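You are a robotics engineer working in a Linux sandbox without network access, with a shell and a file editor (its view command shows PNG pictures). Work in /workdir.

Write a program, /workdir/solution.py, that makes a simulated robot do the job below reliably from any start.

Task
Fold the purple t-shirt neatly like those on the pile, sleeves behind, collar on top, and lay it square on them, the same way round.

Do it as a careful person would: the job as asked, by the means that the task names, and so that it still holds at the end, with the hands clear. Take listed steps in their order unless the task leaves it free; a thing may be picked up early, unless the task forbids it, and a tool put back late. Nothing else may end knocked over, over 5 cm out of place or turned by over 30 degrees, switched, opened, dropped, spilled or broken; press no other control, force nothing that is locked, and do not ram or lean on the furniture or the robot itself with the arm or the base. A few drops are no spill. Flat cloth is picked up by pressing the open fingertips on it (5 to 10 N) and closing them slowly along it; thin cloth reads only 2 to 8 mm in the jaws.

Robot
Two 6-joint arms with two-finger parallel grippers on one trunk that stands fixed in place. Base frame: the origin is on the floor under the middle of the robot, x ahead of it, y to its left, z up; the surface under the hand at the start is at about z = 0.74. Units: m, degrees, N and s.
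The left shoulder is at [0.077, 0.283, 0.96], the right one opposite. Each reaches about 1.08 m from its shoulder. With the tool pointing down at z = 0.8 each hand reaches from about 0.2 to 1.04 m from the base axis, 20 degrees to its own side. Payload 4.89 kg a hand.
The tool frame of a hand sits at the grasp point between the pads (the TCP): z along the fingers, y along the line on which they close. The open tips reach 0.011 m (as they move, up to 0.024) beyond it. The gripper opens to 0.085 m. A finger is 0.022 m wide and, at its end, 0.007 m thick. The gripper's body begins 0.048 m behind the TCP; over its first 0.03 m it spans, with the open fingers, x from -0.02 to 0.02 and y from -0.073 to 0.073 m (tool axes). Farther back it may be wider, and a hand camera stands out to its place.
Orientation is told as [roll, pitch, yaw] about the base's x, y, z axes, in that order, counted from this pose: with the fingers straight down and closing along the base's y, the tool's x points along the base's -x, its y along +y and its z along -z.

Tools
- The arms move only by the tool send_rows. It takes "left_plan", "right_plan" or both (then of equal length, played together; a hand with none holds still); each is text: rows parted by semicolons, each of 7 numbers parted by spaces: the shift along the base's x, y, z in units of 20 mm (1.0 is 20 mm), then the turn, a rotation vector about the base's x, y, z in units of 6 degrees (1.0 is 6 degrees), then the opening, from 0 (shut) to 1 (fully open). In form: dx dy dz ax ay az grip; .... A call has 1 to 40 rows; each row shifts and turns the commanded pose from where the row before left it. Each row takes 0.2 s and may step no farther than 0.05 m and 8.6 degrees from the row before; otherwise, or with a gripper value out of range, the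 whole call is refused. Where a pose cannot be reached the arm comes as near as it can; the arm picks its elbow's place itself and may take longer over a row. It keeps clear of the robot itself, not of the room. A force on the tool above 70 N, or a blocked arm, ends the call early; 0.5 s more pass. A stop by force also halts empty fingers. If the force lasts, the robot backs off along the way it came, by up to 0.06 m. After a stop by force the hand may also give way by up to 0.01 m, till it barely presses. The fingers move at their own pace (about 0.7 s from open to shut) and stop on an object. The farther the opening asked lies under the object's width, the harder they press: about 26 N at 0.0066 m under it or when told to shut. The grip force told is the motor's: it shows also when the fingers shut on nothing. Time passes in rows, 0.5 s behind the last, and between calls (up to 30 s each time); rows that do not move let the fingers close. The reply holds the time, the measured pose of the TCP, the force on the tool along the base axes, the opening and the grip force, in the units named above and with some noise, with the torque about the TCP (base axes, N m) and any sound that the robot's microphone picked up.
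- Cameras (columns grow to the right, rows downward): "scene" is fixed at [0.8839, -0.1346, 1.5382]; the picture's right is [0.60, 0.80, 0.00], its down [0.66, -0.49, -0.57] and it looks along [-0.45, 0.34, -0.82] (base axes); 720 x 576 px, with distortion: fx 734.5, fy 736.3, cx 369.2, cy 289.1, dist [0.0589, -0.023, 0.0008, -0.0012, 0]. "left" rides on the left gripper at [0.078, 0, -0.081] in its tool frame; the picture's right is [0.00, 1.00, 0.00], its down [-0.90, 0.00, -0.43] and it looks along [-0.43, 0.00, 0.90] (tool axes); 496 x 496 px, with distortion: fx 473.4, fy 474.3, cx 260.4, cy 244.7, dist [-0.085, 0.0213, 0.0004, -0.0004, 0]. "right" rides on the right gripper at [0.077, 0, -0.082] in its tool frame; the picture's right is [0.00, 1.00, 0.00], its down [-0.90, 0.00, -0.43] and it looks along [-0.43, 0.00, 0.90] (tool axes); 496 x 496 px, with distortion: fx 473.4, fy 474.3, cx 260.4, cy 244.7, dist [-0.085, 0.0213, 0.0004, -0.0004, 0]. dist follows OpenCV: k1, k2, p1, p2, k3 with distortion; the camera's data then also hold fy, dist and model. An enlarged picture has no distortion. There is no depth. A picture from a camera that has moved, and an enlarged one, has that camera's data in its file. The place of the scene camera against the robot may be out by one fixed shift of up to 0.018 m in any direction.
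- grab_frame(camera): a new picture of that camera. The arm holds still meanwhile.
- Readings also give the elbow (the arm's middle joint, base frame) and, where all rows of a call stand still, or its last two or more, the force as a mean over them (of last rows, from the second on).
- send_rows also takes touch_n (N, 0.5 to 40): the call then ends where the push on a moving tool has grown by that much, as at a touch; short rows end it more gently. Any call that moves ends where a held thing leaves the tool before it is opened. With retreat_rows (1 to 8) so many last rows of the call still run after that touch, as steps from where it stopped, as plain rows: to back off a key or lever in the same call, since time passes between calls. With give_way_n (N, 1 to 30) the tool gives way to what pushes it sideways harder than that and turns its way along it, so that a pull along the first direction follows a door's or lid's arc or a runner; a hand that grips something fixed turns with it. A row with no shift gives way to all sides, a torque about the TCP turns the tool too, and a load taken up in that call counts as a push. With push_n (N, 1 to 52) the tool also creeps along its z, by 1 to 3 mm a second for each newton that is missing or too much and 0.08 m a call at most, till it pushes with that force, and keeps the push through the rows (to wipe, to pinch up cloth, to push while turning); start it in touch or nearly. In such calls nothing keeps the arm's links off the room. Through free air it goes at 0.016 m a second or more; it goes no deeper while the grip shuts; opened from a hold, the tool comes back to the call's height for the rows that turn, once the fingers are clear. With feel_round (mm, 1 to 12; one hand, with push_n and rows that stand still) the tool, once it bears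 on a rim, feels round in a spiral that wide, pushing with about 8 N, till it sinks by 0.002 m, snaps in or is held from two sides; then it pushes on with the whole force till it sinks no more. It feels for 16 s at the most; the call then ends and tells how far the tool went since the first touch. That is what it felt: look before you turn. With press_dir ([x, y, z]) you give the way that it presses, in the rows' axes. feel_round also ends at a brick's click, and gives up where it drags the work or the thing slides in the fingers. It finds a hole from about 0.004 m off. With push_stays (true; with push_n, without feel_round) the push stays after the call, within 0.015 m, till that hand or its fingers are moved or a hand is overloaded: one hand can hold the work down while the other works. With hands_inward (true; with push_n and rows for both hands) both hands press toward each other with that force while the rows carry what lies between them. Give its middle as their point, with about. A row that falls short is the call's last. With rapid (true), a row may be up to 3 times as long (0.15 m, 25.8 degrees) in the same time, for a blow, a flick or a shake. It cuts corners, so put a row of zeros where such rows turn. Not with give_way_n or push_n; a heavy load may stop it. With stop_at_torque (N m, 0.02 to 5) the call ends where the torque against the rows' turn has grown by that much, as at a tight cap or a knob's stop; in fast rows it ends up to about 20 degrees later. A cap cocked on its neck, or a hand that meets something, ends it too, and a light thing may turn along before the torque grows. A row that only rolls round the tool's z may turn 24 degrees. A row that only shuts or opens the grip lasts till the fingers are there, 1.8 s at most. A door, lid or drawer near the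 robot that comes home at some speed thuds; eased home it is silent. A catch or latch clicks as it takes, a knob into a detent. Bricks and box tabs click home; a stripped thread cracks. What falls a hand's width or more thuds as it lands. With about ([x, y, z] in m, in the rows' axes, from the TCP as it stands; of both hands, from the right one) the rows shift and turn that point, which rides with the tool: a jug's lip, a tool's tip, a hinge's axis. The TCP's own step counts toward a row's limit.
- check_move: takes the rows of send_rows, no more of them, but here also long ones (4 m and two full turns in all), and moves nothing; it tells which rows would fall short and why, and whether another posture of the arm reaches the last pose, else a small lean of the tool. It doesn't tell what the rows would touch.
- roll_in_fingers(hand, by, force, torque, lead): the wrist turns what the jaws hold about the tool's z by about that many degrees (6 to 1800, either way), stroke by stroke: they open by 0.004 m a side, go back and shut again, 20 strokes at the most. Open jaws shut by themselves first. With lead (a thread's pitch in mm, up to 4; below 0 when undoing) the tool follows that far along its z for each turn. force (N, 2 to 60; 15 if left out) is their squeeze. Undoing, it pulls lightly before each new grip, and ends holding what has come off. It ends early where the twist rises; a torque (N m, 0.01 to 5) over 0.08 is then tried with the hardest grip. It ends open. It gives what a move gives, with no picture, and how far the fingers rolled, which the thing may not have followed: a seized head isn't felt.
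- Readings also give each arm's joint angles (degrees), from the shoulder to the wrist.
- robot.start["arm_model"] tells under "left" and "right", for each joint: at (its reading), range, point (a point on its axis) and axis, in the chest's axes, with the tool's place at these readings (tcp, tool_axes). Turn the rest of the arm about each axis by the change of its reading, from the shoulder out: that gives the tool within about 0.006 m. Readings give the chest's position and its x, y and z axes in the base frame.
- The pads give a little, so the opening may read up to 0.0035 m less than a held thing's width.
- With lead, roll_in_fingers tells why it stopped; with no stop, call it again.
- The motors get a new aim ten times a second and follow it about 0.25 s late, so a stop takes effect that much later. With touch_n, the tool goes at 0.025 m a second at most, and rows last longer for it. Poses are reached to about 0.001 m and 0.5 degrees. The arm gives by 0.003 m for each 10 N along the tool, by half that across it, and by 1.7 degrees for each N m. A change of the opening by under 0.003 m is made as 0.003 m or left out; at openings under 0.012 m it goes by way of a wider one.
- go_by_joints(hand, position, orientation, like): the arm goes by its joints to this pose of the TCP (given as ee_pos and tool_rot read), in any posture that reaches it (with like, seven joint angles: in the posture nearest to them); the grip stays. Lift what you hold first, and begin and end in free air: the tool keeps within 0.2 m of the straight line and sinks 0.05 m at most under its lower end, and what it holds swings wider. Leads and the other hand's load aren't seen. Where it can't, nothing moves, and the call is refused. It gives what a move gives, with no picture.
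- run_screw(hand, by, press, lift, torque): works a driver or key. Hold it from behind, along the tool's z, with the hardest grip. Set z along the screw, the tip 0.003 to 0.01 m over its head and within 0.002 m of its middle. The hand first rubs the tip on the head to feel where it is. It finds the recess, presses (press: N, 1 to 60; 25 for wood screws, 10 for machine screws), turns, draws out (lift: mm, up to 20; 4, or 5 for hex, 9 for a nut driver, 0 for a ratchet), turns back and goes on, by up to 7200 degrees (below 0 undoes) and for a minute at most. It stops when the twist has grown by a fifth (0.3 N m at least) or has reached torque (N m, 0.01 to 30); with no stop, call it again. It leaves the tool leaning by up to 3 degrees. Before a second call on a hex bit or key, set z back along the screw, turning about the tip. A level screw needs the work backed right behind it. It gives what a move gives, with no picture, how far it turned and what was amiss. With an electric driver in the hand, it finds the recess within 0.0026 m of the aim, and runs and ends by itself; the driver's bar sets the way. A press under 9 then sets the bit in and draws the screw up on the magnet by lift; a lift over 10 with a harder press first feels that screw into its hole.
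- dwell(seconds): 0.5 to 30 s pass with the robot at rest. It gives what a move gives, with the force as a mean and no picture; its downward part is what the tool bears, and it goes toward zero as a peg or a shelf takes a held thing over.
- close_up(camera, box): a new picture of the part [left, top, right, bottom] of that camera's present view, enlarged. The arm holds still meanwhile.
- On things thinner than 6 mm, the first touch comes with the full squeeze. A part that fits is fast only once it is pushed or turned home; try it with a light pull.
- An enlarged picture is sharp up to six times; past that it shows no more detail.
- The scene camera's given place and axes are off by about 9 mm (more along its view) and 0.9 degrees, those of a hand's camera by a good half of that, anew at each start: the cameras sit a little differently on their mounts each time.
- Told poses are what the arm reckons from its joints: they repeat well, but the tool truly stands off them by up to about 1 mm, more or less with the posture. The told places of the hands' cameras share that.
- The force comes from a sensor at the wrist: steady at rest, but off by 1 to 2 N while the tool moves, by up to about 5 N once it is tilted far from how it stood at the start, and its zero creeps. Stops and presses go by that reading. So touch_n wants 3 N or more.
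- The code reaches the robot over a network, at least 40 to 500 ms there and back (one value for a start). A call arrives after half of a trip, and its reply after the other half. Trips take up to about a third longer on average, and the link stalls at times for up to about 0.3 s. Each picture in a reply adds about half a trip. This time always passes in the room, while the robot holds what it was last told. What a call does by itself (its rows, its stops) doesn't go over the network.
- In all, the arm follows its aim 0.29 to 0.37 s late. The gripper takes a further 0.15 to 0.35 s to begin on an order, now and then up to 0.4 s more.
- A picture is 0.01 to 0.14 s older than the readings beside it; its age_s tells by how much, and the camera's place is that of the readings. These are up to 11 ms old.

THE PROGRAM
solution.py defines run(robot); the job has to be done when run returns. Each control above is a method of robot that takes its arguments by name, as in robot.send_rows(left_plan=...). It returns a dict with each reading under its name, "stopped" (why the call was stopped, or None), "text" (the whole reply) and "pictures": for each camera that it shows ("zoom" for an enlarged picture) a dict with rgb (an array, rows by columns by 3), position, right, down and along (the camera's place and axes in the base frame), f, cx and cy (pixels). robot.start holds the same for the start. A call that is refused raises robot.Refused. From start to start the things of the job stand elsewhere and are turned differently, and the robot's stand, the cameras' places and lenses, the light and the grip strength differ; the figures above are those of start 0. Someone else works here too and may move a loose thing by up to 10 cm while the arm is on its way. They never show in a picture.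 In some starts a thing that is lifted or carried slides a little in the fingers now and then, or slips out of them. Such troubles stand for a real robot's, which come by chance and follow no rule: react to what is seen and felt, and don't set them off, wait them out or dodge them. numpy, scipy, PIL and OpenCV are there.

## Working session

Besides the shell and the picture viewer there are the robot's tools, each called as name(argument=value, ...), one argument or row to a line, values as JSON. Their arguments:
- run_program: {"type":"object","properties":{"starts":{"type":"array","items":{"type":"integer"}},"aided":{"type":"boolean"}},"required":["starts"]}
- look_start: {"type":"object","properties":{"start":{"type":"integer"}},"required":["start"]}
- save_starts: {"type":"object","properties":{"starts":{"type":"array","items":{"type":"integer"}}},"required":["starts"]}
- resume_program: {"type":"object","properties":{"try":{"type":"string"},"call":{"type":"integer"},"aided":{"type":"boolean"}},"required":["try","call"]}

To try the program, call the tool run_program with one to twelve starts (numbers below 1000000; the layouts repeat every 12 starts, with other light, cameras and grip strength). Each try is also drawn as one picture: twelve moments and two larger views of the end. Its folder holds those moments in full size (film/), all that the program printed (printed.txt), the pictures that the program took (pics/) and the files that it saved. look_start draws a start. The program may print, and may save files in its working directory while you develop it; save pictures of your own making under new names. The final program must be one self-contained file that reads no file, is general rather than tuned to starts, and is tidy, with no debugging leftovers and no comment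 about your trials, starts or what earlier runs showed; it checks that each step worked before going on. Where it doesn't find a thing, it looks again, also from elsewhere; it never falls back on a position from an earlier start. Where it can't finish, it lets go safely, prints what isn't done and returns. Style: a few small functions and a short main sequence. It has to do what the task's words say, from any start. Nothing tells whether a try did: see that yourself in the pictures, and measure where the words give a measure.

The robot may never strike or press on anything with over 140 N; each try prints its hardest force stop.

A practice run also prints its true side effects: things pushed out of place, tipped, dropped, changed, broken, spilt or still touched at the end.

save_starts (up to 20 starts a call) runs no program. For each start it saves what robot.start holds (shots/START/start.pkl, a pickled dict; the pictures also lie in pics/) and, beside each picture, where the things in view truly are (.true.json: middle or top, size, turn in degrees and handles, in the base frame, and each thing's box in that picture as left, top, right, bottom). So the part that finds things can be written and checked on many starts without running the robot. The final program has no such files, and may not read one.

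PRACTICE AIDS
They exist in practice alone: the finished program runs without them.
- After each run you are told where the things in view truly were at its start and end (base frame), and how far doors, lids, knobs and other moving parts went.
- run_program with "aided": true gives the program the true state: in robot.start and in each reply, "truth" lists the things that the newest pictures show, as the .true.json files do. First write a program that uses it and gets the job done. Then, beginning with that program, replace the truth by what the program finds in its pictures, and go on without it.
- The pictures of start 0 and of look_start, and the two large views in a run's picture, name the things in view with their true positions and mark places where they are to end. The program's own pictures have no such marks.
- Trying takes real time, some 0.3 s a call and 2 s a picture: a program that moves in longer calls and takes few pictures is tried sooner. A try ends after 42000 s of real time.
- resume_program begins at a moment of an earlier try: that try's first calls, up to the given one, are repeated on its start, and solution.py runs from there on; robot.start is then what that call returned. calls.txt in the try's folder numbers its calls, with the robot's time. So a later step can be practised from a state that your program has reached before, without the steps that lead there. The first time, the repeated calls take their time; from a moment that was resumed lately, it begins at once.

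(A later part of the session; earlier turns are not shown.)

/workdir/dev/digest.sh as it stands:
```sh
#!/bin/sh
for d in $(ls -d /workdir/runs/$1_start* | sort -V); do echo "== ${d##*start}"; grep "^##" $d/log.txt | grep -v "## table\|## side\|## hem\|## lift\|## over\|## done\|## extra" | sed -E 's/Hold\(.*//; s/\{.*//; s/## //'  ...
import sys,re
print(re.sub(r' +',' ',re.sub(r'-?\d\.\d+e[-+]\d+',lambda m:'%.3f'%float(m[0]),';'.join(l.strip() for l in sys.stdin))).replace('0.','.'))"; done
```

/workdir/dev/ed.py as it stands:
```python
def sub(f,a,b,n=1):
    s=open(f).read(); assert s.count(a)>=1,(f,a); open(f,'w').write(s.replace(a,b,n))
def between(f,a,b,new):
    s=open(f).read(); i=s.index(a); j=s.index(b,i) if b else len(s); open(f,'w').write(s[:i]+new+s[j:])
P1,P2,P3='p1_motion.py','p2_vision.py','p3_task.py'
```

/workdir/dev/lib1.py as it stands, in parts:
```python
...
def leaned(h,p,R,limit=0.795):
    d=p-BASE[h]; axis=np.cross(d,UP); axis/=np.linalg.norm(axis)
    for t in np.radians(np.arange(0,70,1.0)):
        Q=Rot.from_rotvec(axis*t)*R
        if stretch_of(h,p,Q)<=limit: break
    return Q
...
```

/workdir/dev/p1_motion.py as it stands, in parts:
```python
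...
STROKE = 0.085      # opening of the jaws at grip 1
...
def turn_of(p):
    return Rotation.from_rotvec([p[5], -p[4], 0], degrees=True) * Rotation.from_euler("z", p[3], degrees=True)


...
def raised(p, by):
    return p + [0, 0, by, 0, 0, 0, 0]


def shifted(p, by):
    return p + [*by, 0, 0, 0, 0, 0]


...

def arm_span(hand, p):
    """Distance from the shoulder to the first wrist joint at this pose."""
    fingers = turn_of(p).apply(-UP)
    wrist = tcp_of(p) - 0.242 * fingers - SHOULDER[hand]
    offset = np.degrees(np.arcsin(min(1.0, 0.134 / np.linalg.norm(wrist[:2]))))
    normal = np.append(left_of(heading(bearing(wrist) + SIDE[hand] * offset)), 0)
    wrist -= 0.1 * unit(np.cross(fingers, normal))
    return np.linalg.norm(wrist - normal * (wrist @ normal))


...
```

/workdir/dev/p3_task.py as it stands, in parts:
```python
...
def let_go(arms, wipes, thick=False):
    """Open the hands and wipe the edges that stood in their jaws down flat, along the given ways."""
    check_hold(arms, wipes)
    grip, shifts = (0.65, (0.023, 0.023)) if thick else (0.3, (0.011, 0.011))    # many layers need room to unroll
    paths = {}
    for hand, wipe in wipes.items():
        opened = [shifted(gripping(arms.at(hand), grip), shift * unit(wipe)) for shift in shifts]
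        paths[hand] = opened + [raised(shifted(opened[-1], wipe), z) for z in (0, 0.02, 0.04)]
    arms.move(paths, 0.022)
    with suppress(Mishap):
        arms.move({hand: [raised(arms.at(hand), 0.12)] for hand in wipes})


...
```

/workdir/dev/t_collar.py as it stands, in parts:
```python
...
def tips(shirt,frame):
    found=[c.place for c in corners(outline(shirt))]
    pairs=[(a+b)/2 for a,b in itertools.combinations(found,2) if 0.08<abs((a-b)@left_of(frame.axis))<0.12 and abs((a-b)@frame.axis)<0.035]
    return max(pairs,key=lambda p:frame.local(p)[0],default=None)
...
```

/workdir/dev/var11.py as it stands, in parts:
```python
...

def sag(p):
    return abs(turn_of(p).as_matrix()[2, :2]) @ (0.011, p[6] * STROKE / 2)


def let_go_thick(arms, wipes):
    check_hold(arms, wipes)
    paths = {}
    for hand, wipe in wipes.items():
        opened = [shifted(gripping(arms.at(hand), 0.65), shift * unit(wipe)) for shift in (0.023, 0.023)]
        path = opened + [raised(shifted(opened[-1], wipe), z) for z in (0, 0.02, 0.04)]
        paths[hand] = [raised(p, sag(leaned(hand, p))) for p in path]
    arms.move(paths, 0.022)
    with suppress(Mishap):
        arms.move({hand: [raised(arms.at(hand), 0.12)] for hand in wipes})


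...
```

run_program(
  starts=[317,329,341,353,365,377,389,401,413,425,437,449],
  aided=true,
)

```text
start 317: the program ran to its end; ended at 251 s after 127 calls; force stops 0; side effects: none; picture: runs/033_start317/film.png
truly, at the start (base frame, m): purple t-shirt middle [0.587, -0.306, 0.766], its own corners (two of the hem, then the upper outer ends) [[0.606, -0.307, 0.741], [0.559, -0.26, 0.741], [0.528, -0.231, 0.745], [0.67, -0.36, 0.741]], the middle of its top edge [0.558, -0.194, 0.741], 24% lying open; folded purple t-shirt middle [0.512, -0.6, 0.771], turned -100.0 degrees; folded purple t-shirt middle [0.522, -0.602, 0.75], turned -103.0 degrees
truly, at the end (base frame, m): purple t-shirt middle [0.506, -0.599, 0.794], its own corners (two of the hem, then the upper outer ends) [[0.593, -0.583, 0.792], [0.585, -0.657, 0.791], [0.498, -0.646, 0.791], [0.542, -0.621, 0.793]], the middle of its top edge [0.603, -0.623, 0.785], 27% lying open; folded purple t-shirt middle [0.512, -0.6, 0.771], turned -100.0 degrees

start 329: the program ran to its end; ended at 242 s after 125 calls; force stops 0; side effects: none; picture: runs/033_start329/film.png
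truly, at the start (base frame, m): purple t-shirt middle [0.587, -0.306, 0.766], its own corners (two of the hem, then the upper outer ends) [[0.606, -0.307, 0.741], [0.559, -0.26, 0.741], [0.528, -0.231, 0.745], [0.67, -0.36, 0.741]], the middle of its top edge [0.558, -0.194, 0.741], 24% lying open; folded purple t-shirt middle [0.512, -0.6, 0.771], turned -100.0 degrees; folded purple t-shirt middle [0.522, -0.602, 0.75], turned -103.0 degrees
truly, at the end (base frame, m): purple t-shirt middle [0.5, -0.595, 0.795], its own corners (two of the hem, then the upper outer ends) [[0.587, -0.575, 0.792], [0.573, -0.648, 0.79], [0.487, -0.636, 0.79], [0.545, -0.624, 0.791]], the middle of its top edge [0.608, -0.608, 0.783], 28% lying open; folded purple t-shirt middle [0.512, -0.6, 0.771], turned -100.0 degrees

start 341: the program ran to its end; ended at 251 s after 134 calls; force stops 0; side effects: none; picture: runs/033_start341/film.png
truly, at the start (base frame, m): purple t-shirt middle [0.587, -0.306, 0.766], its own corners (two of the hem, then the upper outer ends) [[0.606, -0.307, 0.741], [0.559, -0.26, 0.741], [0.528, -0.231, 0.745], [0.67, -0.36, 0.741]], the middle of its top edge [0.558, -0.194, 0.741], 24% lying open; folded purple t-shirt middle [0.512, -0.6, 0.771], turned -100.0 degrees; folded purple t-shirt middle [0.522, -0.602, 0.75], turned -103.0 degrees
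truly, at the end (base frame, m): purple t-shirt middle [0.499, -0.597, 0.794], its own corners (two of the hem, then the upper outer ends) [[0.594, -0.577, 0.786], [0.571, -0.631, 0.791], [0.516, -0.668, 0.8], [0.533, -0.63, 0.791]], the middle of its top edge [0.585, -0.604, 0.787], 26% lying open; folded purple t-shirt middle [0.52, -0.6, 0.771], turned -102.0 degrees

start 353: the program ran to its end; ended at 244 s after 122 calls; force stops 0; side effects: none; picture: runs/033_start353/film.png
truly, at the start (base frame, m): purple t-shirt middle [0.587, -0.306, 0.766], its own corners (two of the hem, then the upper outer ends) [[0.606, -0.307, 0.741], [0.559, -0.26, 0.741], [0.528, -0.231, 0.745], [0.67, -0.36, 0.741]], the middle of its top edge [0.558, -0.194, 0.741], 24% lying open; folded purple t-shirt middle [0.512, -0.6, 0.771], turned -100.0 degrees; folded purple t-shirt middle [0.522, -0.602, 0.75], turned -103.0 degrees
truly, at the end (base frame, m): purple t-shirt middle [0.498, -0.596, 0.794], its own corners (two of the hem, then the upper outer ends) [[0.581, -0.583, 0.791], [0.577, -0.644, 0.791], [0.493, -0.66, 0.791], [0.541, -0.617, 0.798]], the middle of its top edge [0.607, -0.629, 0.783], 28% lying open; folded purple t-shirt middle [0.512, -0.6, 0.771], turned -100.0 degrees

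start 365: the program ran to its end; ended at 305 s after 127 calls; force stops 0; side effects: none; picture: runs/033_start365/film.png
truly, at the start (base frame, m): purple t-shirt middle [0.587, -0.306, 0.766], its own corners (two of the hem, then the upper outer ends) [[0.606, -0.308, 0.741], [0.559, -0.261, 0.741], [0.528, -0.231, 0.745], [0.67, -0.36, 0.741]], the middle of its top edge [0.558, -0.195, 0.741], 24% lying open; folded purple t-shirt middle [0.512, -0.6, 0.771], turned -100.0 degrees; folded purple t-shirt middle [0.521, -0.602, 0.75], turned -103.0 degrees
truly, at the end (base frame, m): purple t-shirt middle [0.495, -0.597, 0.794], its own corners (two of the hem, then the upper outer ends) [[0.581, -0.554, 0.788], [0.576, -0.64, 0.789], [0.5, -0.636, 0.79], [0.504, -0.558, 0.796]], the middle of its top edge [0.608, -0.632, 0.783], 28% lying open; folded purple t-shirt middle [0.512, -0.6, 0.771], turned -100.0 degrees

start 377: the program ran to its end; ended at 305 s after 120 calls; force stops 0; side effects: none; picture: runs/033_start377/film.png
truly, at the start (base frame, m): purple t-shirt middle [0.587, -0.306, 0.766], its own corners (two of the hem, then the upper outer ends) [[0.606, -0.307, 0.741], [0.559, -0.26, 0.741], [0.528, -0.231, 0.745], [0.67, -0.36, 0.741]], the middle of its top edge [0.558, -0.194, 0.741], 24% lying open; folded purple t-shirt middle [0.512, -0.6, 0.771], turned -100.0 degrees; folded purple t-shirt middle [0.522, -0.602, 0.75], turned -103.0 degrees
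truly, at the end (base frame, m): purple t-shirt middle [0.509, -0.589, 0.795], its own corners (two of the hem, then the upper outer ends) [[0.606, -0.571, 0.793], [0.589, -0.613, 0.791], [0.532, -0.629, 0.793], [0.522, -0.565, 0.797]], the middle of its top edge [0.613, -0.589, 0.798], 25% lying open; folded purple t-shirt middle [0.512, -0.6, 0.771], turned -100.0 degrees

start 389: the program ran to its end; ended at 280 s after 137 calls; force stops 0; side effects: none; picture: runs/033_start389/film.png
truly, at the start (base frame, m): purple t-shirt middle [0.587, -0.306, 0.766], its own corners (two of the hem, then the upper outer ends) [[0.606, -0.307, 0.741], [0.559, -0.26, 0.741], [0.528, -0.231, 0.745], [0.67, -0.36, 0.741]], the middle of its top edge [0.558, -0.194, 0.741], 24% lying open; folded purple t-shirt middle [0.512, -0.6, 0.771], turned -100.0 degrees; folded purple t-shirt middle [0.522, -0.602, 0.75], turned -103.0 degrees
truly, at the end (base frame, m): purple t-shirt middle [0.496, -0.595, 0.794], its own corners (two of the hem, then the upper outer ends) [[0.583, -0.582, 0.786], [0.567, -0.647, 0.79], [0.485, -0.631, 0.79], [0.543, -0.625, 0.793]], the middle of its top edge [0.6, -0.623, 0.789], 27% lying open; folded purple t-shirt middle [0.513, -0.6, 0.771], turned -101.0 degrees

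start 401: the program ran to its end; ended at 251 s after 111 calls; force stops 0; side effects: none; picture: runs/033_start401/film.png
truly, at the start (base frame, m): purple t-shirt middle [0.587, -0.306, 0.766], its own corners (two of the hem, then the upper outer ends) [[0.606, -0.307, 0.741], [0.559, -0.26, 0.741], [0.528, -0.231, 0.745], [0.67, -0.36, 0.741]], the middle of its top edge [0.558, -0.194, 0.741], 24% lying open; folded purple t-shirt middle [0.512, -0.6, 0.771], turned -100.0 degrees; folded purple t-shirt middle [0.522, -0.602, 0.75], turned -103.0 degrees
truly, at the end (base frame, m): purple t-shirt middle [0.497, -0.595, 0.795], its own corners (two of the hem, then the upper outer ends) [[0.574, -0.571, 0.789], [0.579, -0.634, 0.788], [0.51, -0.637, 0.791], [0.518, -0.549, 0.797]], the middle of its top edge [0.608, -0.605, 0.783], 26% lying open; folded purple t-shirt middle [0.512, -0.6, 0.771], turned -100.0 degrees; folded purple t-shirt middle [0.522, -0.602, 0.75], turned -103.0 degrees

start 413: the program ran to its end; ended at 260 s after 132 calls; force stops 0; side effects: none; picture: runs/033_start413/film.png
truly, at the start (base frame, m): purple t-shirt middle [0.587, -0.306, 0.766], its own corners (two of the hem, then the upper outer ends) [[0.606, -0.307, 0.741], [0.559, -0.26, 0.741], [0.528, -0.231, 0.745], [0.67, -0.36, 0.741]], the middle of its top edge [0.558, -0.194, 0.741], 24% lying open; folded purple t-shirt middle [0.512, -0.6, 0.771], turned -100.0 degrees; folded purple t-shirt middle [0.522, -0.602, 0.75], turned -103.0 degrees
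truly, at the end (base frame, m): purple t-shirt middle [0.501, -0.601, 0.797], its own corners (two of the hem, then the upper outer ends) [[0.582, -0.575, 0.792], [0.557, -0.625, 0.789], [0.492, -0.657, 0.803], [0.563, -0.592, 0.802]], the middle of its top edge [0.608, -0.619, 0.783], 27% lying open; folded purple t-shirt middle [0.515, -0.601, 0.771], turned -100.0 degrees

start 425: the program ran to its end; ended at 306 s after 136 calls; force stops 0; side effects: none; picture: runs/033_start425/film.png
truly, at the start (base frame, m): purple t-shirt middle [0.587, -0.306, 0.766], its own corners (two of the hem, then the upper outer ends) [[0.606, -0.307, 0.741], [0.559, -0.26, 0.741], [0.528, -0.231, 0.745], [0.67, -0.36, 0.741]], the middle of its top edge [0.558, -0.194, 0.741], 24% lying open; folded purple t-shirt middle [0.512, -0.6, 0.771], turned -100.0 degrees; folded purple t-shirt middle [0.522, -0.602, 0.75], turned -103.0 degrees
truly, at the end (base frame, m): purple t-shirt middle [0.51, -0.604, 0.795], its own corners (two of the hem, then the upper outer ends) [[0.602, -0.573, 0.788], [0.588, -0.646, 0.791], [0.511, -0.649, 0.79], [0.552, -0.62, 0.793]], the middle of its top edge [0.608, -0.615, 0.783], 26% lying open; folded purple t-shirt middle [0.525, -0.603, 0.771], turned -99.0 degrees

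start 437: the program ran to its end; ended at 318 s after 158 calls; force stops 0; side effects: none; picture: runs/033_start437/film.png
truly, at the start (base frame, m): purple t-shirt middle [0.587, -0.306, 0.766], its own corners (two of the hem, then the upper outer ends) [[0.606, -0.307, 0.741], [0.559, -0.26, 0.741], [0.528, -0.231, 0.745], [0.67, -0.36, 0.741]], the middle of its top edge [0.558, -0.194, 0.741], 24% lying open; folded purple t-shirt middle [0.512, -0.6, 0.771], turned -100.0 degrees; folded purple t-shirt middle [0.522, -0.602, 0.75], turned -103.0 degrees
truly, at the end (base frame, m): purple t-shirt middle [0.505, -0.586, 0.8], its own corners (two of the hem, then the upper outer ends) [[0.576, -0.59, 0.794], [0.552, -0.622, 0.785], [0.51, -0.593, 0.791], [0.54, -0.507, 0.785]], the middle of its top edge [0.591, -0.614, 0.807], 25% lying open; folded purple t-shirt middle [0.514, -0.6, 0.771], turned -101.0 degrees

start 449: the program ran to its end; ended at 231 s after 118 calls; force stops 0; side effects: none; picture: runs/033_start449/film.png
truly, at the start (base frame, m): purple t-shirt middle [0.587, -0.306, 0.766], its own corners (two of the hem, then the upper outer ends) [[0.606, -0.308, 0.741], [0.559, -0.261, 0.741], [0.528, -0.231, 0.745], [0.67, -0.36, 0.741]], the middle of its top edge [0.558, -0.195, 0.741], 24% lying open; folded purple t-shirt middle [0.512, -0.6, 0.771], turned -100.0 degrees; folded purple t-shirt middle [0.521, -0.602, 0.75], turned -103.0 degrees
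truly, at the end (base frame, m): purple t-shirt middle [0.499, -0.605, 0.794], its own corners (two of the hem, then the upper outer ends) [[0.597, -0.568, 0.792], [0.568, -0.64, 0.792], [0.499, -0.69, 0.801], [0.54, -0.644, 0.792]], the middle of its top edge [0.603, -0.624, 0.787], 27% lying open; folded purple t-shirt middle [0.514, -0.6, 0.771], turned -100.0 degrees
```

```bash
cd /workdir/dev; ./digest.sh 033; python3 t_end.py 033; for k in 317 329 341 353 365 377 389 401 413 425 437 449; do echo $k var $(( (k/12)%3 )); grep -E "v[0-9]+_(held|rewipe)_scene|done_right" ../runs/033_start$k/log.txt | sed -E "s/.*v[0-9]+_([a-z]+)_.*'neck': (\[[^]]*\]).*'top_z': ([0-9.]+).*/\1 \2 \3/" | uniq | tr '\n' ' '; echo; done
```

```text
== 317
spread 0 [-] tips58;spread 1 [.811 .313 .411 80] hem0;spread 2 [.929 .302 .444 -175] flat None;measure [ .421 .185 1.004 -175.961] [.219 .006];measure [ .228 .193 .978 176.039] [ .119 -.004];stack (26, 0);layers left 69 7.7;layers right 0 9.9;held variant 2;rewipe;final [-.029 .012 .031 .842 .003 .997] [-.108 -.101] [.109 .103];final [-.023 .013 .031 .881 .004 .988] [-.107 -.102] [.111 .104];final [-.018 .012 .032 .873 .006 .986] [-.105 -.102] [.112 .104]
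== 329
spread 0 [-] tips58;spread 1 [.804 .305 .415 80] hem0;spread 2 [.923 .291 .436 180] flat None;measure [ .416 .178 1.001 -178.600] [.217 .005];measure [ .23 .183 .992 -177.678] [.121 .001];stack (26, 0);layers left 145 6.7;layers right 0 7.6;held variant 0;rewipe;final [-.03 .01 .039 .805 -.001 .992] [-.118 -.092] [.106 .104];final [-.022 .011 .034 .87 .003 .993] [-.114 -.092] [.109 .104];final [-.02 .012 .035 .868 .007 .992] [-.114 -.091] [.113 .104]
== 341
spread 0 [-] tips58;spread 1 [.860 .300 .422 85] hem0;spread 2 [.915 .311 .445 -175] flat None;measure [ .423 .185 .965 -179.027] [.209 .019];measure [ .231 .19 .957 179.973] [.121 .01 ];stack (26, 0);layers left 865 7.2;layers right 0 7.6;held variant 1;rewipe;final [-.035 .01 .029 .844 .007 .98 ] [-.117 -.102] [.113 .1 ];final [-.028 .011 .034 .835 .008 .978] [-.116 -.102] [.114 .1 ];final [-.023 .01 .035 .83 .007 .977] [-.113 -.103] [.113 .1 ];final [-.02 .01 .035 .834 .008 .973] [-.111 -.103] [.114 .1 ]
== 353
spread 0 [-] tips58;spread 1 [.831 .304 .421 85] hem0;spread 2 [.922 .310 .444 -175] flat None;measure [ .42 .187 .982 -176.814] [.217 .01 ];measure [ .227 .191 .975 -175.314] [.118 .01 ];stack (26, 0);layers left 0 7.7;layers right 0 8.0;held variant 2;rewipe;final [-.033 .003 .04 .827 .002 .988] [-.114 -.104] [.108 .104];final [-.027 .003 .034 .896 .005 .994] [-.112 -.103] [.112 .103]
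== 365
spread 0 [-] tips58;spread 1 [.806 .270 .422 85] hem0;spread 2 [.940 .314 .433 180] flat None;measure [.419 .174 .994 176.900] [.217 .012];measure [ .233 .184 .969 176.407] [.123 .018];stack (26, 0);layers left 38 6.0;layers right 0 6.4;held variant 0;rewipe;final [-.028 -.004 .038 .871 -. 1. ] [-.122 -.095] [.105 .101];final [-.022 -.005 .037 .884 .003 .994] [-.12 -.095] [.109 .102];final [-.015 -.006 .038 .872 .01 .987] [-.119 -.095] [.116 .102]
== 377
spread 0 [-] tips58;spread 1 [.772 .287 .408 80] hem0;spread 2 [.927 .298 .445 180] flat None;measure [.423 .172 1.011 178.600] [.22 .004];measure [ .229 .178 .987 176.607] [.121 .008];stack (26, 0);layers left 185 7.6;layers right 0 7.2;held variant 1;rewipe;final [-.017 .009 .04 .799 .007 .967] [-.108 -.091] [.113 .11 ];final [-.011 .01 .039 .881 .014 .966] [-.107 -.091] [.12 .11]
== 389
spread 0 [-] tips58;spread 1 [.844 .310 .434 90] hem0;spread 2 [.928 .297 .438 -175] flat None;missed ['right'];measure [ .425 .18 .995 -174.671] [ .22 -.003];measure [ .233 .183 .978 -174.671] [ .121 -.003];stack (26, 0);layers left 352 7.6;layers right 0 7.6;held variant 2;rewipe;final [-.034 .013 .043 .783 .004 .983] [-.12 -.089] [.11 .102];final [-.025 .009 .04 .838 .006 .979] [-.118 -.09 ] [.113 .102];final [-.023 .01 .04 .853 .008 .974] [-.118 -.09 ] [.115 .102];final [-.022 .009 .039 .859 .007 .976] [-.117 -.091] [.114 .102]
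== 401
spread 0 [-] tips58;spread 1 [.791 .279 .404 80] hem0;spread 2 [.915 .298 .441 175] flat None;measure [.417 .172 .997 177.400] [.217 .003];measure [.236 .172 .992 178.900] [.122 . ];stack (26, 0);layers left 4 6.4;layers right 0 6.4;held variant 0;rewipe;final [-.019 .005 .042 .835 .013 .993] [-.118 -.09 ] [.118 .089]
== 413
spread 0 [-] tips58;spread 1 [.838 .261 .431 85] hem0;spread 2 [.879 .273 .444 180] flat None;measure [ .427 .186 .96 -179.178] [.219 .007];measure [ .234 .188 .973 177.322] [.105 .008];stack (26, 0);layers left 449 6.7;layers right 0 7.5;held variant 1;rewipe;final [-.045 .005 .035 .822 .003 .977] [-.123 -.099] [.11 .101];final [-.036 .005 .03 .838 .003 .987] [-.118 -.101] [.11 .102];final [-.026 .005 .028 .833 .003 .985] [-.114 -.101] [.11 .102];final [-.019 .005 .029 .821 .007 .983] [-.109 -.1 ] [.114 .102]
== 425
spread 0 [-] tips58;spread 1 [.847 .300 .414 85] hem0;spread 2 [.913 .318 .441 180] flat None;measure [ .426 .181 .982 -177.096] [.221 .005];measure [ .227 .187 .967 -179.096] [.119 .004];stack (26, 0);layers left 223 7.7;layers right 0 9.299;held variant 2;rewipe;final [-.037 .005 .039 .832 .001 .987] [-.119 -.1 ] [.107 .096];final [-.029 .003 .039 .858 .001 .991] [-.117 -.099] [.107 .097];final [-.02 .002 .04 .846 .007 .995] [-.111 -.1 ] [.113 .097];final [-.011 .001 .039 .855 .016 .987] [-.105 -.101] [.122 .098]
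== 437
spread 0 [-] tips58;spread 1 [.854 .250 .433 90] hem0;spread 2 [.898 .265 .455 175] shoulders72;spread 3 [.786 .271 .375 70 UP] hem0F;spread 4 [.885 .283 .437 175] flat None;measure [ .429 .179 .983 177.986] [.209 .025];measure [ .24 .185 .957 -179.514] [.113 .024];stack (26, 0);layers left 909 8.0;layers right 0 6.8;held variant 0;rewipe;final [-.031 .003 .045 .91 .002 .976] [-.111 -.087] [.108 .107];final [-.024 .003 .041 .934 .002 .98 ] [-.108 -.089] [.108 .106];final [-.02 .003 .038 .935 .003 .981] [-.105 -.089] [.109 .106];final [-.017 .006 .039 .935 .008 .975] [-.103 -.088] [.113 .108]
== 449
spread 0 [-] tips58;spread 1 [.840 .299 .431 90] hem0;spread 2 [.912 .307 .441 180] flat None;measure [ .423 .181 .982 177.554] [.209 .015];measure [ .233 .184 .971 174.554] [.122 .008];stack (26, 0);layers left 357 7.6;layers right 0 6.4;held variant 1;rewipe;final [-.031 .011 .032 .858 .003 .973] [-.115 -.1 ] [.109 .097];final [-.023 .01 .031 .88 .006 .975] [-.112 -.099] [.112 .097]
317 d neck  94  -7 z 3 hem  77  82 | near -102  -85,  -96 103 far  83  -94,  94  90 | mid  -6   0 h 38 strokes 2
329 d neck  96   9 z 1 hem  70  68 | near -118  -75, -102 106 far  95  -85,  82 101 | mid -13   3 h 33 strokes 2
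341 d neck  73   9 z 5 hem  77  63 | near -103  -97, -104  92 far  97  -52,  75 102 | mid -13   1 h 35 strokes 3
353 d neck  99 -12 z 1 hem  65  72 | near -110  -88, -104 102 far  72 -101,  84  93 | mid -14   2 h 33 strokes 1
365 d neck 100 -15 z 1 hem  60  70 | near -106  -94, -119  89 far 100  -89,  84  84 | mid -17   0 h 35 strokes 2
377 d neck  98  28 z16 hem  88  78 | near  -92  -88, -107  88 far 110  -48,  85 109 | mid  -5  10 h 37 strokes 1
389 d neck  91  -7 z 7 hem  67  62 | near -112  -84, -107 101 far  97  -71,  95  79 | mid -17   2 h 32 strokes 3
401 d neck  95  12 z 1 hem  56  72 | near -103  -88, -118  85 far 104  -76,  86  85 | mid -16   2 h 36 strokes 0
413 d neck  98  -2 z 1 hem  65  49 | near -103  -86,  -91  92 far  91  -88,  84  98 | mid -11  -3 h 54 strokes 3
425 d neck  97   2 z 1 hem  84  83 | near  -78  -96, -104  80 far 109  -77,  88  98 | mid  -1  -4 h 45 strokes 3
437 d neck  80   0 z25 hem  61  43 | near  -96  -77,  -86  96 far  86  -81,  77 100 | mid  -9  13 h 47 strokes 3
449 d neck  94  -8 z 5 hem  78  62 | near -110  -96,  -97  95 far  95  -74,  88  88 | mid -12  -7 h 35 strokes 1
[93, 1, 6, 71, 67, -103, -88, -103, 94, 95, -78, 85, 94, -11, 1, 38, 2]
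317 var 2
held [0.522, -0.597, 0.817] 0.841 rewipe [0.578, -0.619, 0.816] 0.827 done [0.599, -0.619, 0.789] 0.82 done [0.601, -0.62, 0.787] 0.821 done [0.603, -0.623, 0.785] 0.82 
329 var 0
held [0.532, -0.599, 0.812] 0.835 rewipe [0.595, -0.607, 0.783] 0.821 done [0.595, -0.607, 0.783] 0.821 done [0.605, -0.609, 0.783] 0.816 done [0.608, -0.608, 0.783] 0.815 
341 var 1
held [0.527, -0.603, 0.824] 0.839 rewipe [0.576, -0.596, 0.796] 0.824 done [0.58, -0.602, 0.791] 0.818 done [0.579, -0.602, 0.788] 0.817 done [0.58, -0.603, 0.788] 0.816 done [0.585, -0.604, 0.787] 0.817 
353 var 2
held [0.521, -0.614, 0.814] 0.839 rewipe [0.563, -0.629, 0.814] 0.822 done [0.599, -0.629, 0.785] 0.818 done [0.607, -0.629, 0.783] 0.815 
365 var 0
held [0.542, -0.623, 0.818] 0.833 rewipe [0.598, -0.626, 0.786] 0.819 done [0.598, -0.626, 0.786] 0.818 done [0.603, -0.63, 0.785] 0.816 done [0.608, -0.632, 0.783] 0.817 
377 var 1
held [0.535, -0.602, 0.82] 0.841 rewipe [0.578, -0.592, 0.815] 0.826 done [0.598, -0.592, 0.807] 0.826 done [0.613, -0.589, 0.798] 0.819 
389 var 2
held [0.528, -0.597, 0.811] 0.834 rewipe [0.57, -0.618, 0.81] 0.821 done [0.598, -0.622, 0.79] 0.819 done [0.599, -0.623, 0.789] 0.815 done [0.599, -0.623, 0.789] 0.814 done [0.6, -0.623, 0.789] 0.814 
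401 var 0
held [0.537, -0.603, 0.806] 0.833 rewipe [0.587, -0.608, 0.814] 0.831 done [0.608, -0.605, 0.783] 0.818 
413 var 1
held [0.517, -0.605, 0.819] 0.831 rewipe [0.561, -0.613, 0.803] 0.831 done [0.603, -0.618, 0.788] 0.83 done [0.603, -0.618, 0.786] 0.832 done [0.606, -0.618, 0.784] 0.835 done [0.608, -0.619, 0.783] 0.836 
425 var 2
held [0.523, -0.598, 0.813] 0.835 rewipe [0.588, -0.61, 0.787] 0.828 done [0.588, -0.612, 0.786] 0.827 done [0.588, -0.613, 0.786] 0.827 done [0.6, -0.614, 0.785] 0.827 done [0.608, -0.615, 0.783] 0.827 
437 var 0
held [0.521, -0.6, 0.812] 0.839 rewipe [0.551, -0.608, 0.805] 0.834 done [0.559, -0.605, 0.806] 0.834 done [0.571, -0.612, 0.802] 0.832 done [0.58, -0.615, 0.801] 0.83 done [0.591, -0.614, 0.807] 0.829 
449 var 1
held [0.523, -0.605, 0.824] 0.84 rewipe [0.602, -0.624, 0.784] 0.819 done [0.602, -0.624, 0.785] 0.817 done [0.603, -0.624, 0.787] 0.817 
```

View /tmp/a.png

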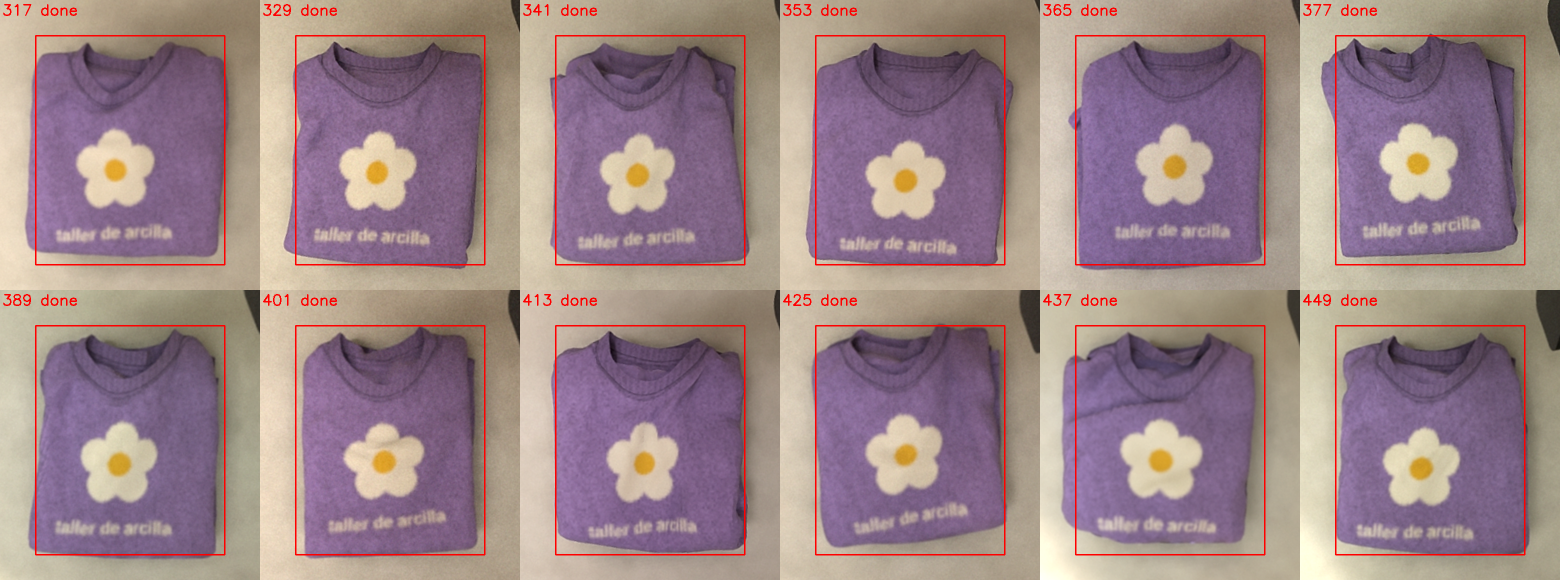

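```bash
cd /workdir/dev; python3 t_end.py 031,032; python3 - <<'E'
import glob,re,numpy as np
from scipy.spatial.transform import Rotation
for d in sorted(glob.glob('/workdir/runs/03[12]_start*')):
    L=open(d+'/log.txt').read().split('\n')
    for i,l in enumerate(L):
        if l.startswith('## over'):
            m=re.findall(r'([lr]): \[[^]]*\] \[([^]]*)\]',L[i+2])
            print(d[-3:],int(d[-3:])%12,[(h,r,round(1000*float(abs(Rotation.from_euler('xyz',[float(x) for x in r.split(',')],degrees=True).as_matrix()[2,:2])@(0.011,0.0276)))) for h,r in m]); break
E
```

```text
288 d neck 101   2 z 9 hem  86  87 | near  -97  -86, -101  89 far 100  -82,  87  86 | mid  -7   4 h 38 strokes 0
289 d neck  97  -7 z 8 hem  89  76 | near  -90  -89, -103  81 far 101  -78,  99  77 | mid -13  -3 h 47 strokes 0
291 d neck 100   3 z10 hem  90  67 | near  -93  -88, -101  86 far  98  -83, 103  81 | mid  -8  -2 h 39 strokes 2
292 d neck 100  -3 z 6 hem  92  84 | near -102  -83, -103  89 far  86  -94, 104  73 | mid -10  -5 h 38 strokes 1
294 d neck  96   2 z 5 hem  76  70 | near -104  -91, -110  88 far  88  -83,  89  81 | mid -11   5 h 42 strokes 0
295 d neck 101   5 z13 hem  90  79 | near  -99  -89, -100  84 far  96  -87,  93  89 | mid  -7  -1 h 38 strokes 1
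296 d neck 100   0 z 1 hem  86  76 | near -100  -96, -108  89 far 108  -66,  83  88 | mid -10   1 h 36 strokes 1
297 d neck  96   1 z 5 hem  98  56 | near -103  -96,  -97 103 far  80  -95, 105  74 | mid -11  -4 h 42 strokes 0
298 d neck 101  -2 z 6 hem  89  64 | near -102  -81, -102  85 far  85  -85,  96  77 | mid -12   2 h 39 strokes 1
299 d neck 110  -4 z 3 hem  90  52 | near  -91  -99,  -96  87 far  99  -84,  97  88 | mid  -6  -8 h 41 strokes 0
300 d neck 107  -2 z 5 hem  73  71 | near -113  -89, -109  95 far  89  -85,  77  83 | mid -15   1 h 37 strokes 0
300 r neck 104 -18 z 1 hem  79  61 | near -105  -96,  -99  98 far  93  -89,  81  85 | mid -12  -5 h 37 strokes 1
301 d neck 104  -9 z 2 hem  59  60 | near -101 -112, -124  86 far  77 -106,  70  95 | mid -18 -12 h 42 strokes 1
301 r neck 101 -10 z 1 hem  71  79 | near -100 -104, -106  81 far 106  -87,  88  85 | mid -10  -7 h 36 strokes 1
302 d neck 103  -4 z 1 hem  82  45 | near -113  -93, -104  84 far  89  -94,  81  86 | mid -16  -6 h 40 strokes 1
302 r neck  96  -4 z 1 hem  54  47 | near -118  -82, -103 100 far  90  -84,  93  85 | mid -18   3 h 35 strokes 3
303 d neck 112   5 z 1 hem  85  53 | near -114  -77,  -92  97 far  95  -90,  97  85 | mid  -7   2 h 40 strokes 0
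303 r neck 113  -1 z 1 hem  86  60 | near  -86 -101, -106  77 far 119  -63,  94  81 | mid  -3  -5 h 36 strokes 0
304 d neck 107  -6 z 1 hem  72  49 | near -105  -81, -101 106 far  99  -84,  90  97 | mid -11   5 h 42 strokes 1
304 r neck 106   4 z 1 hem  71  80 | near  -95  -97, -102  74 far 112  -72,  97  81 | mid  -7  -2 h 38 strokes 2
305 d neck  96  13 z 1 hem  63  62 | near -102  -92, -111  94 far 105  -60,  76 102 | mid -13   2 h 36 strokes 1
305 r neck 109  39 z 1 hem  79  63 | near  -99  -81,  -98  84 far 109  -69,  95  90 | mid  -6  10 h 44 strokes 3
306 d neck 100   6 z 1 hem  65  50 | near -110  -96, -110  79 far 103  -79,  86  88 | mid -14   1 h 41 strokes 1
306 r neck 101   2 z 2 hem  80  84 | near  -92 -102, -106  70 far 101  -79,  90  74 | mid -10  -6 h 40 strokes 1
307 d neck  90   1 z 3 hem  73  65 | near -103 -100, -118  74 far 101  -77,  71  96 | mid -17   0 h 34 strokes 1
307 r neck 101   0 z 1 hem  72  40 | near -103  -90, -108  93 far 101  -86,  94  84 | mid -14   4 h 33 strokes 2
308 d neck 105  -8 z 1 hem  68  73 | near -100  -90,  -98  93 far  93  -83,  80  86 | mid -14  -4 h 43 strokes 1
308 r neck 124  -7 z 1 hem  91  86 | near  -88 -100,  -95  87 far 108  -98,  96  93 | mid   6  -4 h 32 strokes 3
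309 d neck  99  -4 z 5 hem  94  62 | near  -91  -86,  -99  85 far  98  -83, 100  88 | mid  -6  -1 h 41 strokes 2
309 r neck 126   3 z 1 hem  94  92 | near  -88  -83,  -91  89 far 125  -78, 106  88 | mid   8   2 h 33 strokes 3
310 d neck  97  -1 z 1 hem  78  73 | near -102 -100, -110  77 far 103  -77,  84  90 | mid -10  -2 h 35 strokes 1
311 d neck 105 -10 z 7 hem  68  75 | near -109  -84, -102  91 far 102  -87, 106  76 | mid -10   1 h 34 strokes 2
[103, 0, 3, 79, 67, -101, -92, -104, 87, 99, -83, 91, 85, -10, -1, 38, 1]
288 0 [('l', '0, 0, -84', 0), ('r', '0, 0, 96', 0)]
289 1 [('l', '1, -3, -57', 1), ('r', '-1, 0, 123', 0)]
291 3 [('l', '1, -1, -88', 1), ('r', '0, 0, 92', 0)]
292 4 [('l', '0, 0, -84', 0), ('r', '0, 0, 96', 0)]
294 6 [('l', '0, 0, -103', 0), ('r', '0, 0, 77', 0)]
295 7 [('l', '0, -2, -66', 0), ('r', '0, 0, 114', 0)]
296 8 [('l', '1, -1, -115', 1), ('r', '0, 0, 65', 0)]
297 9 [('l', '0, 0, -56', 0), ('r', '0, 0, 124', 0)]
298 10 [('l', '0, 0, -87', 0), ('r', '0, 0, 93', 0)]
299 11 [('l', '4, -5, -79', 3), ('r', '0, 0, 101', 0)]
300 0 [('l', '0, 0, -84', 0), ('r', '0, 0, 97', 0)]
301 1 [('l', '0, 0, -57', 0), ('r', '-1, 0, 123', 0)]
302 2 [('l', '0, 0, -110', 0), ('r', '0, 0, 70', 0)]
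303 3 [('l', '1, -2, -88', 1), ('r', '0, 0, 92', 0)]
304 4 [('l', '0, 0, -84', 0), ('r', '0, 0, 96', 0)]
305 5 [('l', '-34, 57, 61', 18), ('r', '0, 0, 80', 0)]
306 6 [('l', '0, 0, -103', 0), ('r', '0, 0, 77', 0)]
307 7 [('l', '0, -1, -66', 0), ('r', '0, 0, 114', 0)]
308 8 [('l', '0, 0, -114', 0), ('r', '0, 0, 66', 0)]
309 9 [('l', '0, 0, -57', 0), ('r', '0, 0, 123', 0)]
310 10 [('l', '0, 0, -88', 0), ('r', '0, 0, 92', 0)]
311 11 [('l', '6, -7, -81', 4), ('r', '0, 0, 99', 0)]
```

View /tmp/a.png

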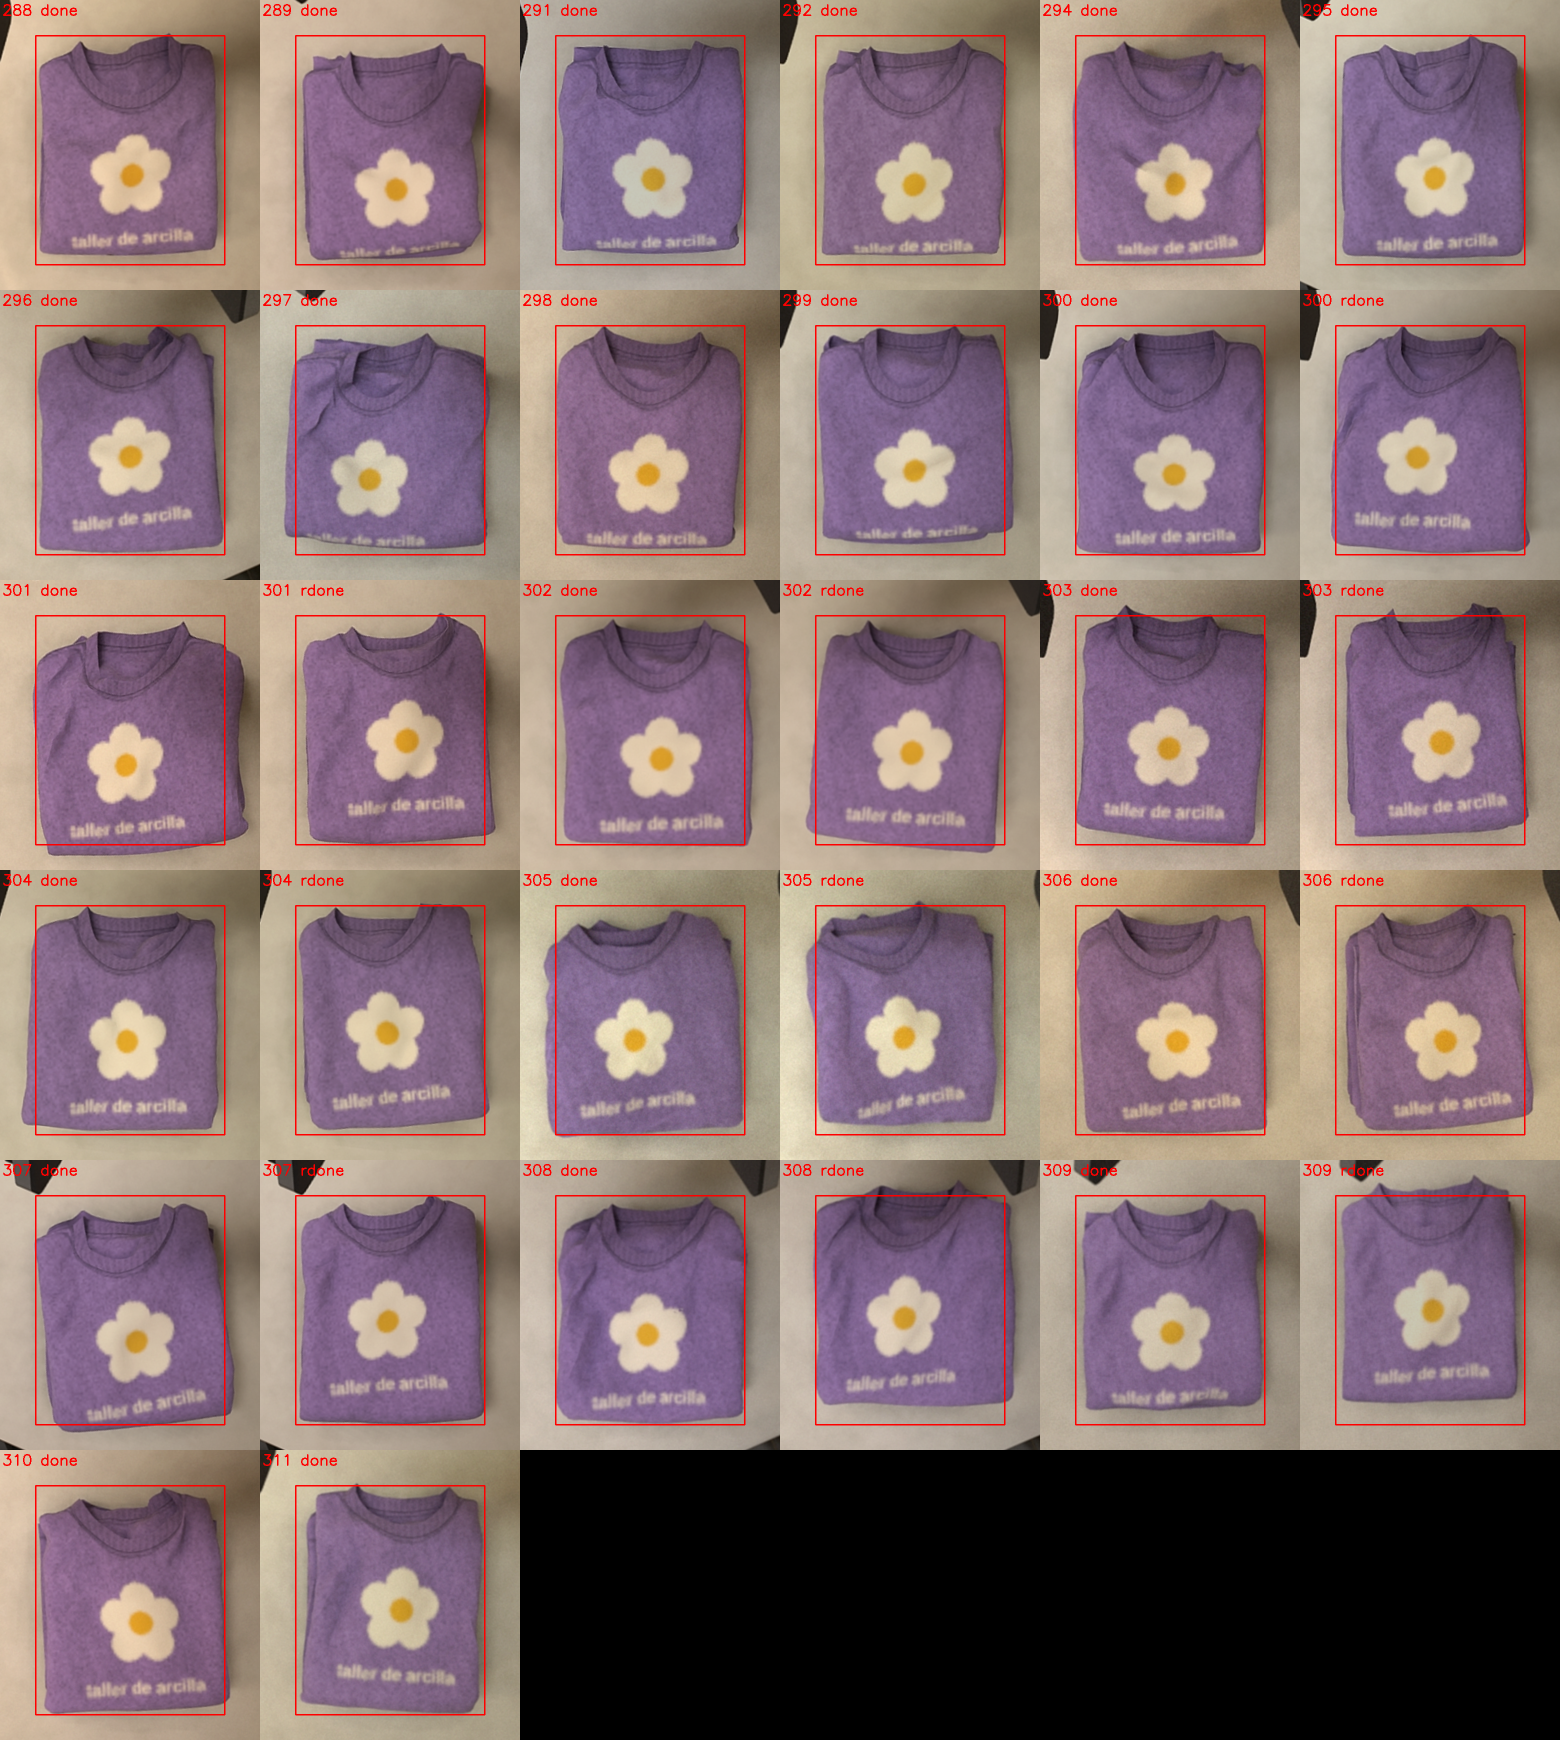

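```bash
cd /workdir/dev; python3 - <<'E'
from ed import *
sub(P1,'''def arm_span(hand, p):''','''def sag(p):
    """How far the lowest corner of a fingertip lies below the middle between the tips."""
    return abs(turn_of(p).as_matrix()[2, :2]) @ (0.011, p[6] * STROKE / 2)


def arm_span(hand, p):''')
sub(P3,'''        paths[hand] = opened + [raised(shifted(opened[-1], wipe), z) for z in (0, 0.02, 0.04)]
''','''        path = opened + [raised(shifted(opened[-1], wipe), z) for z in (0, 0.02, 0.04)]
        paths[hand] = [raised(p, sag(leaned(hand, p)) if thick else 0) for p in path]
''')
E
python3 show.py 033 flat,side1,side-1,hem 341,377,413,437,449,329 560 0.62 8
```

```text
(no output)
```

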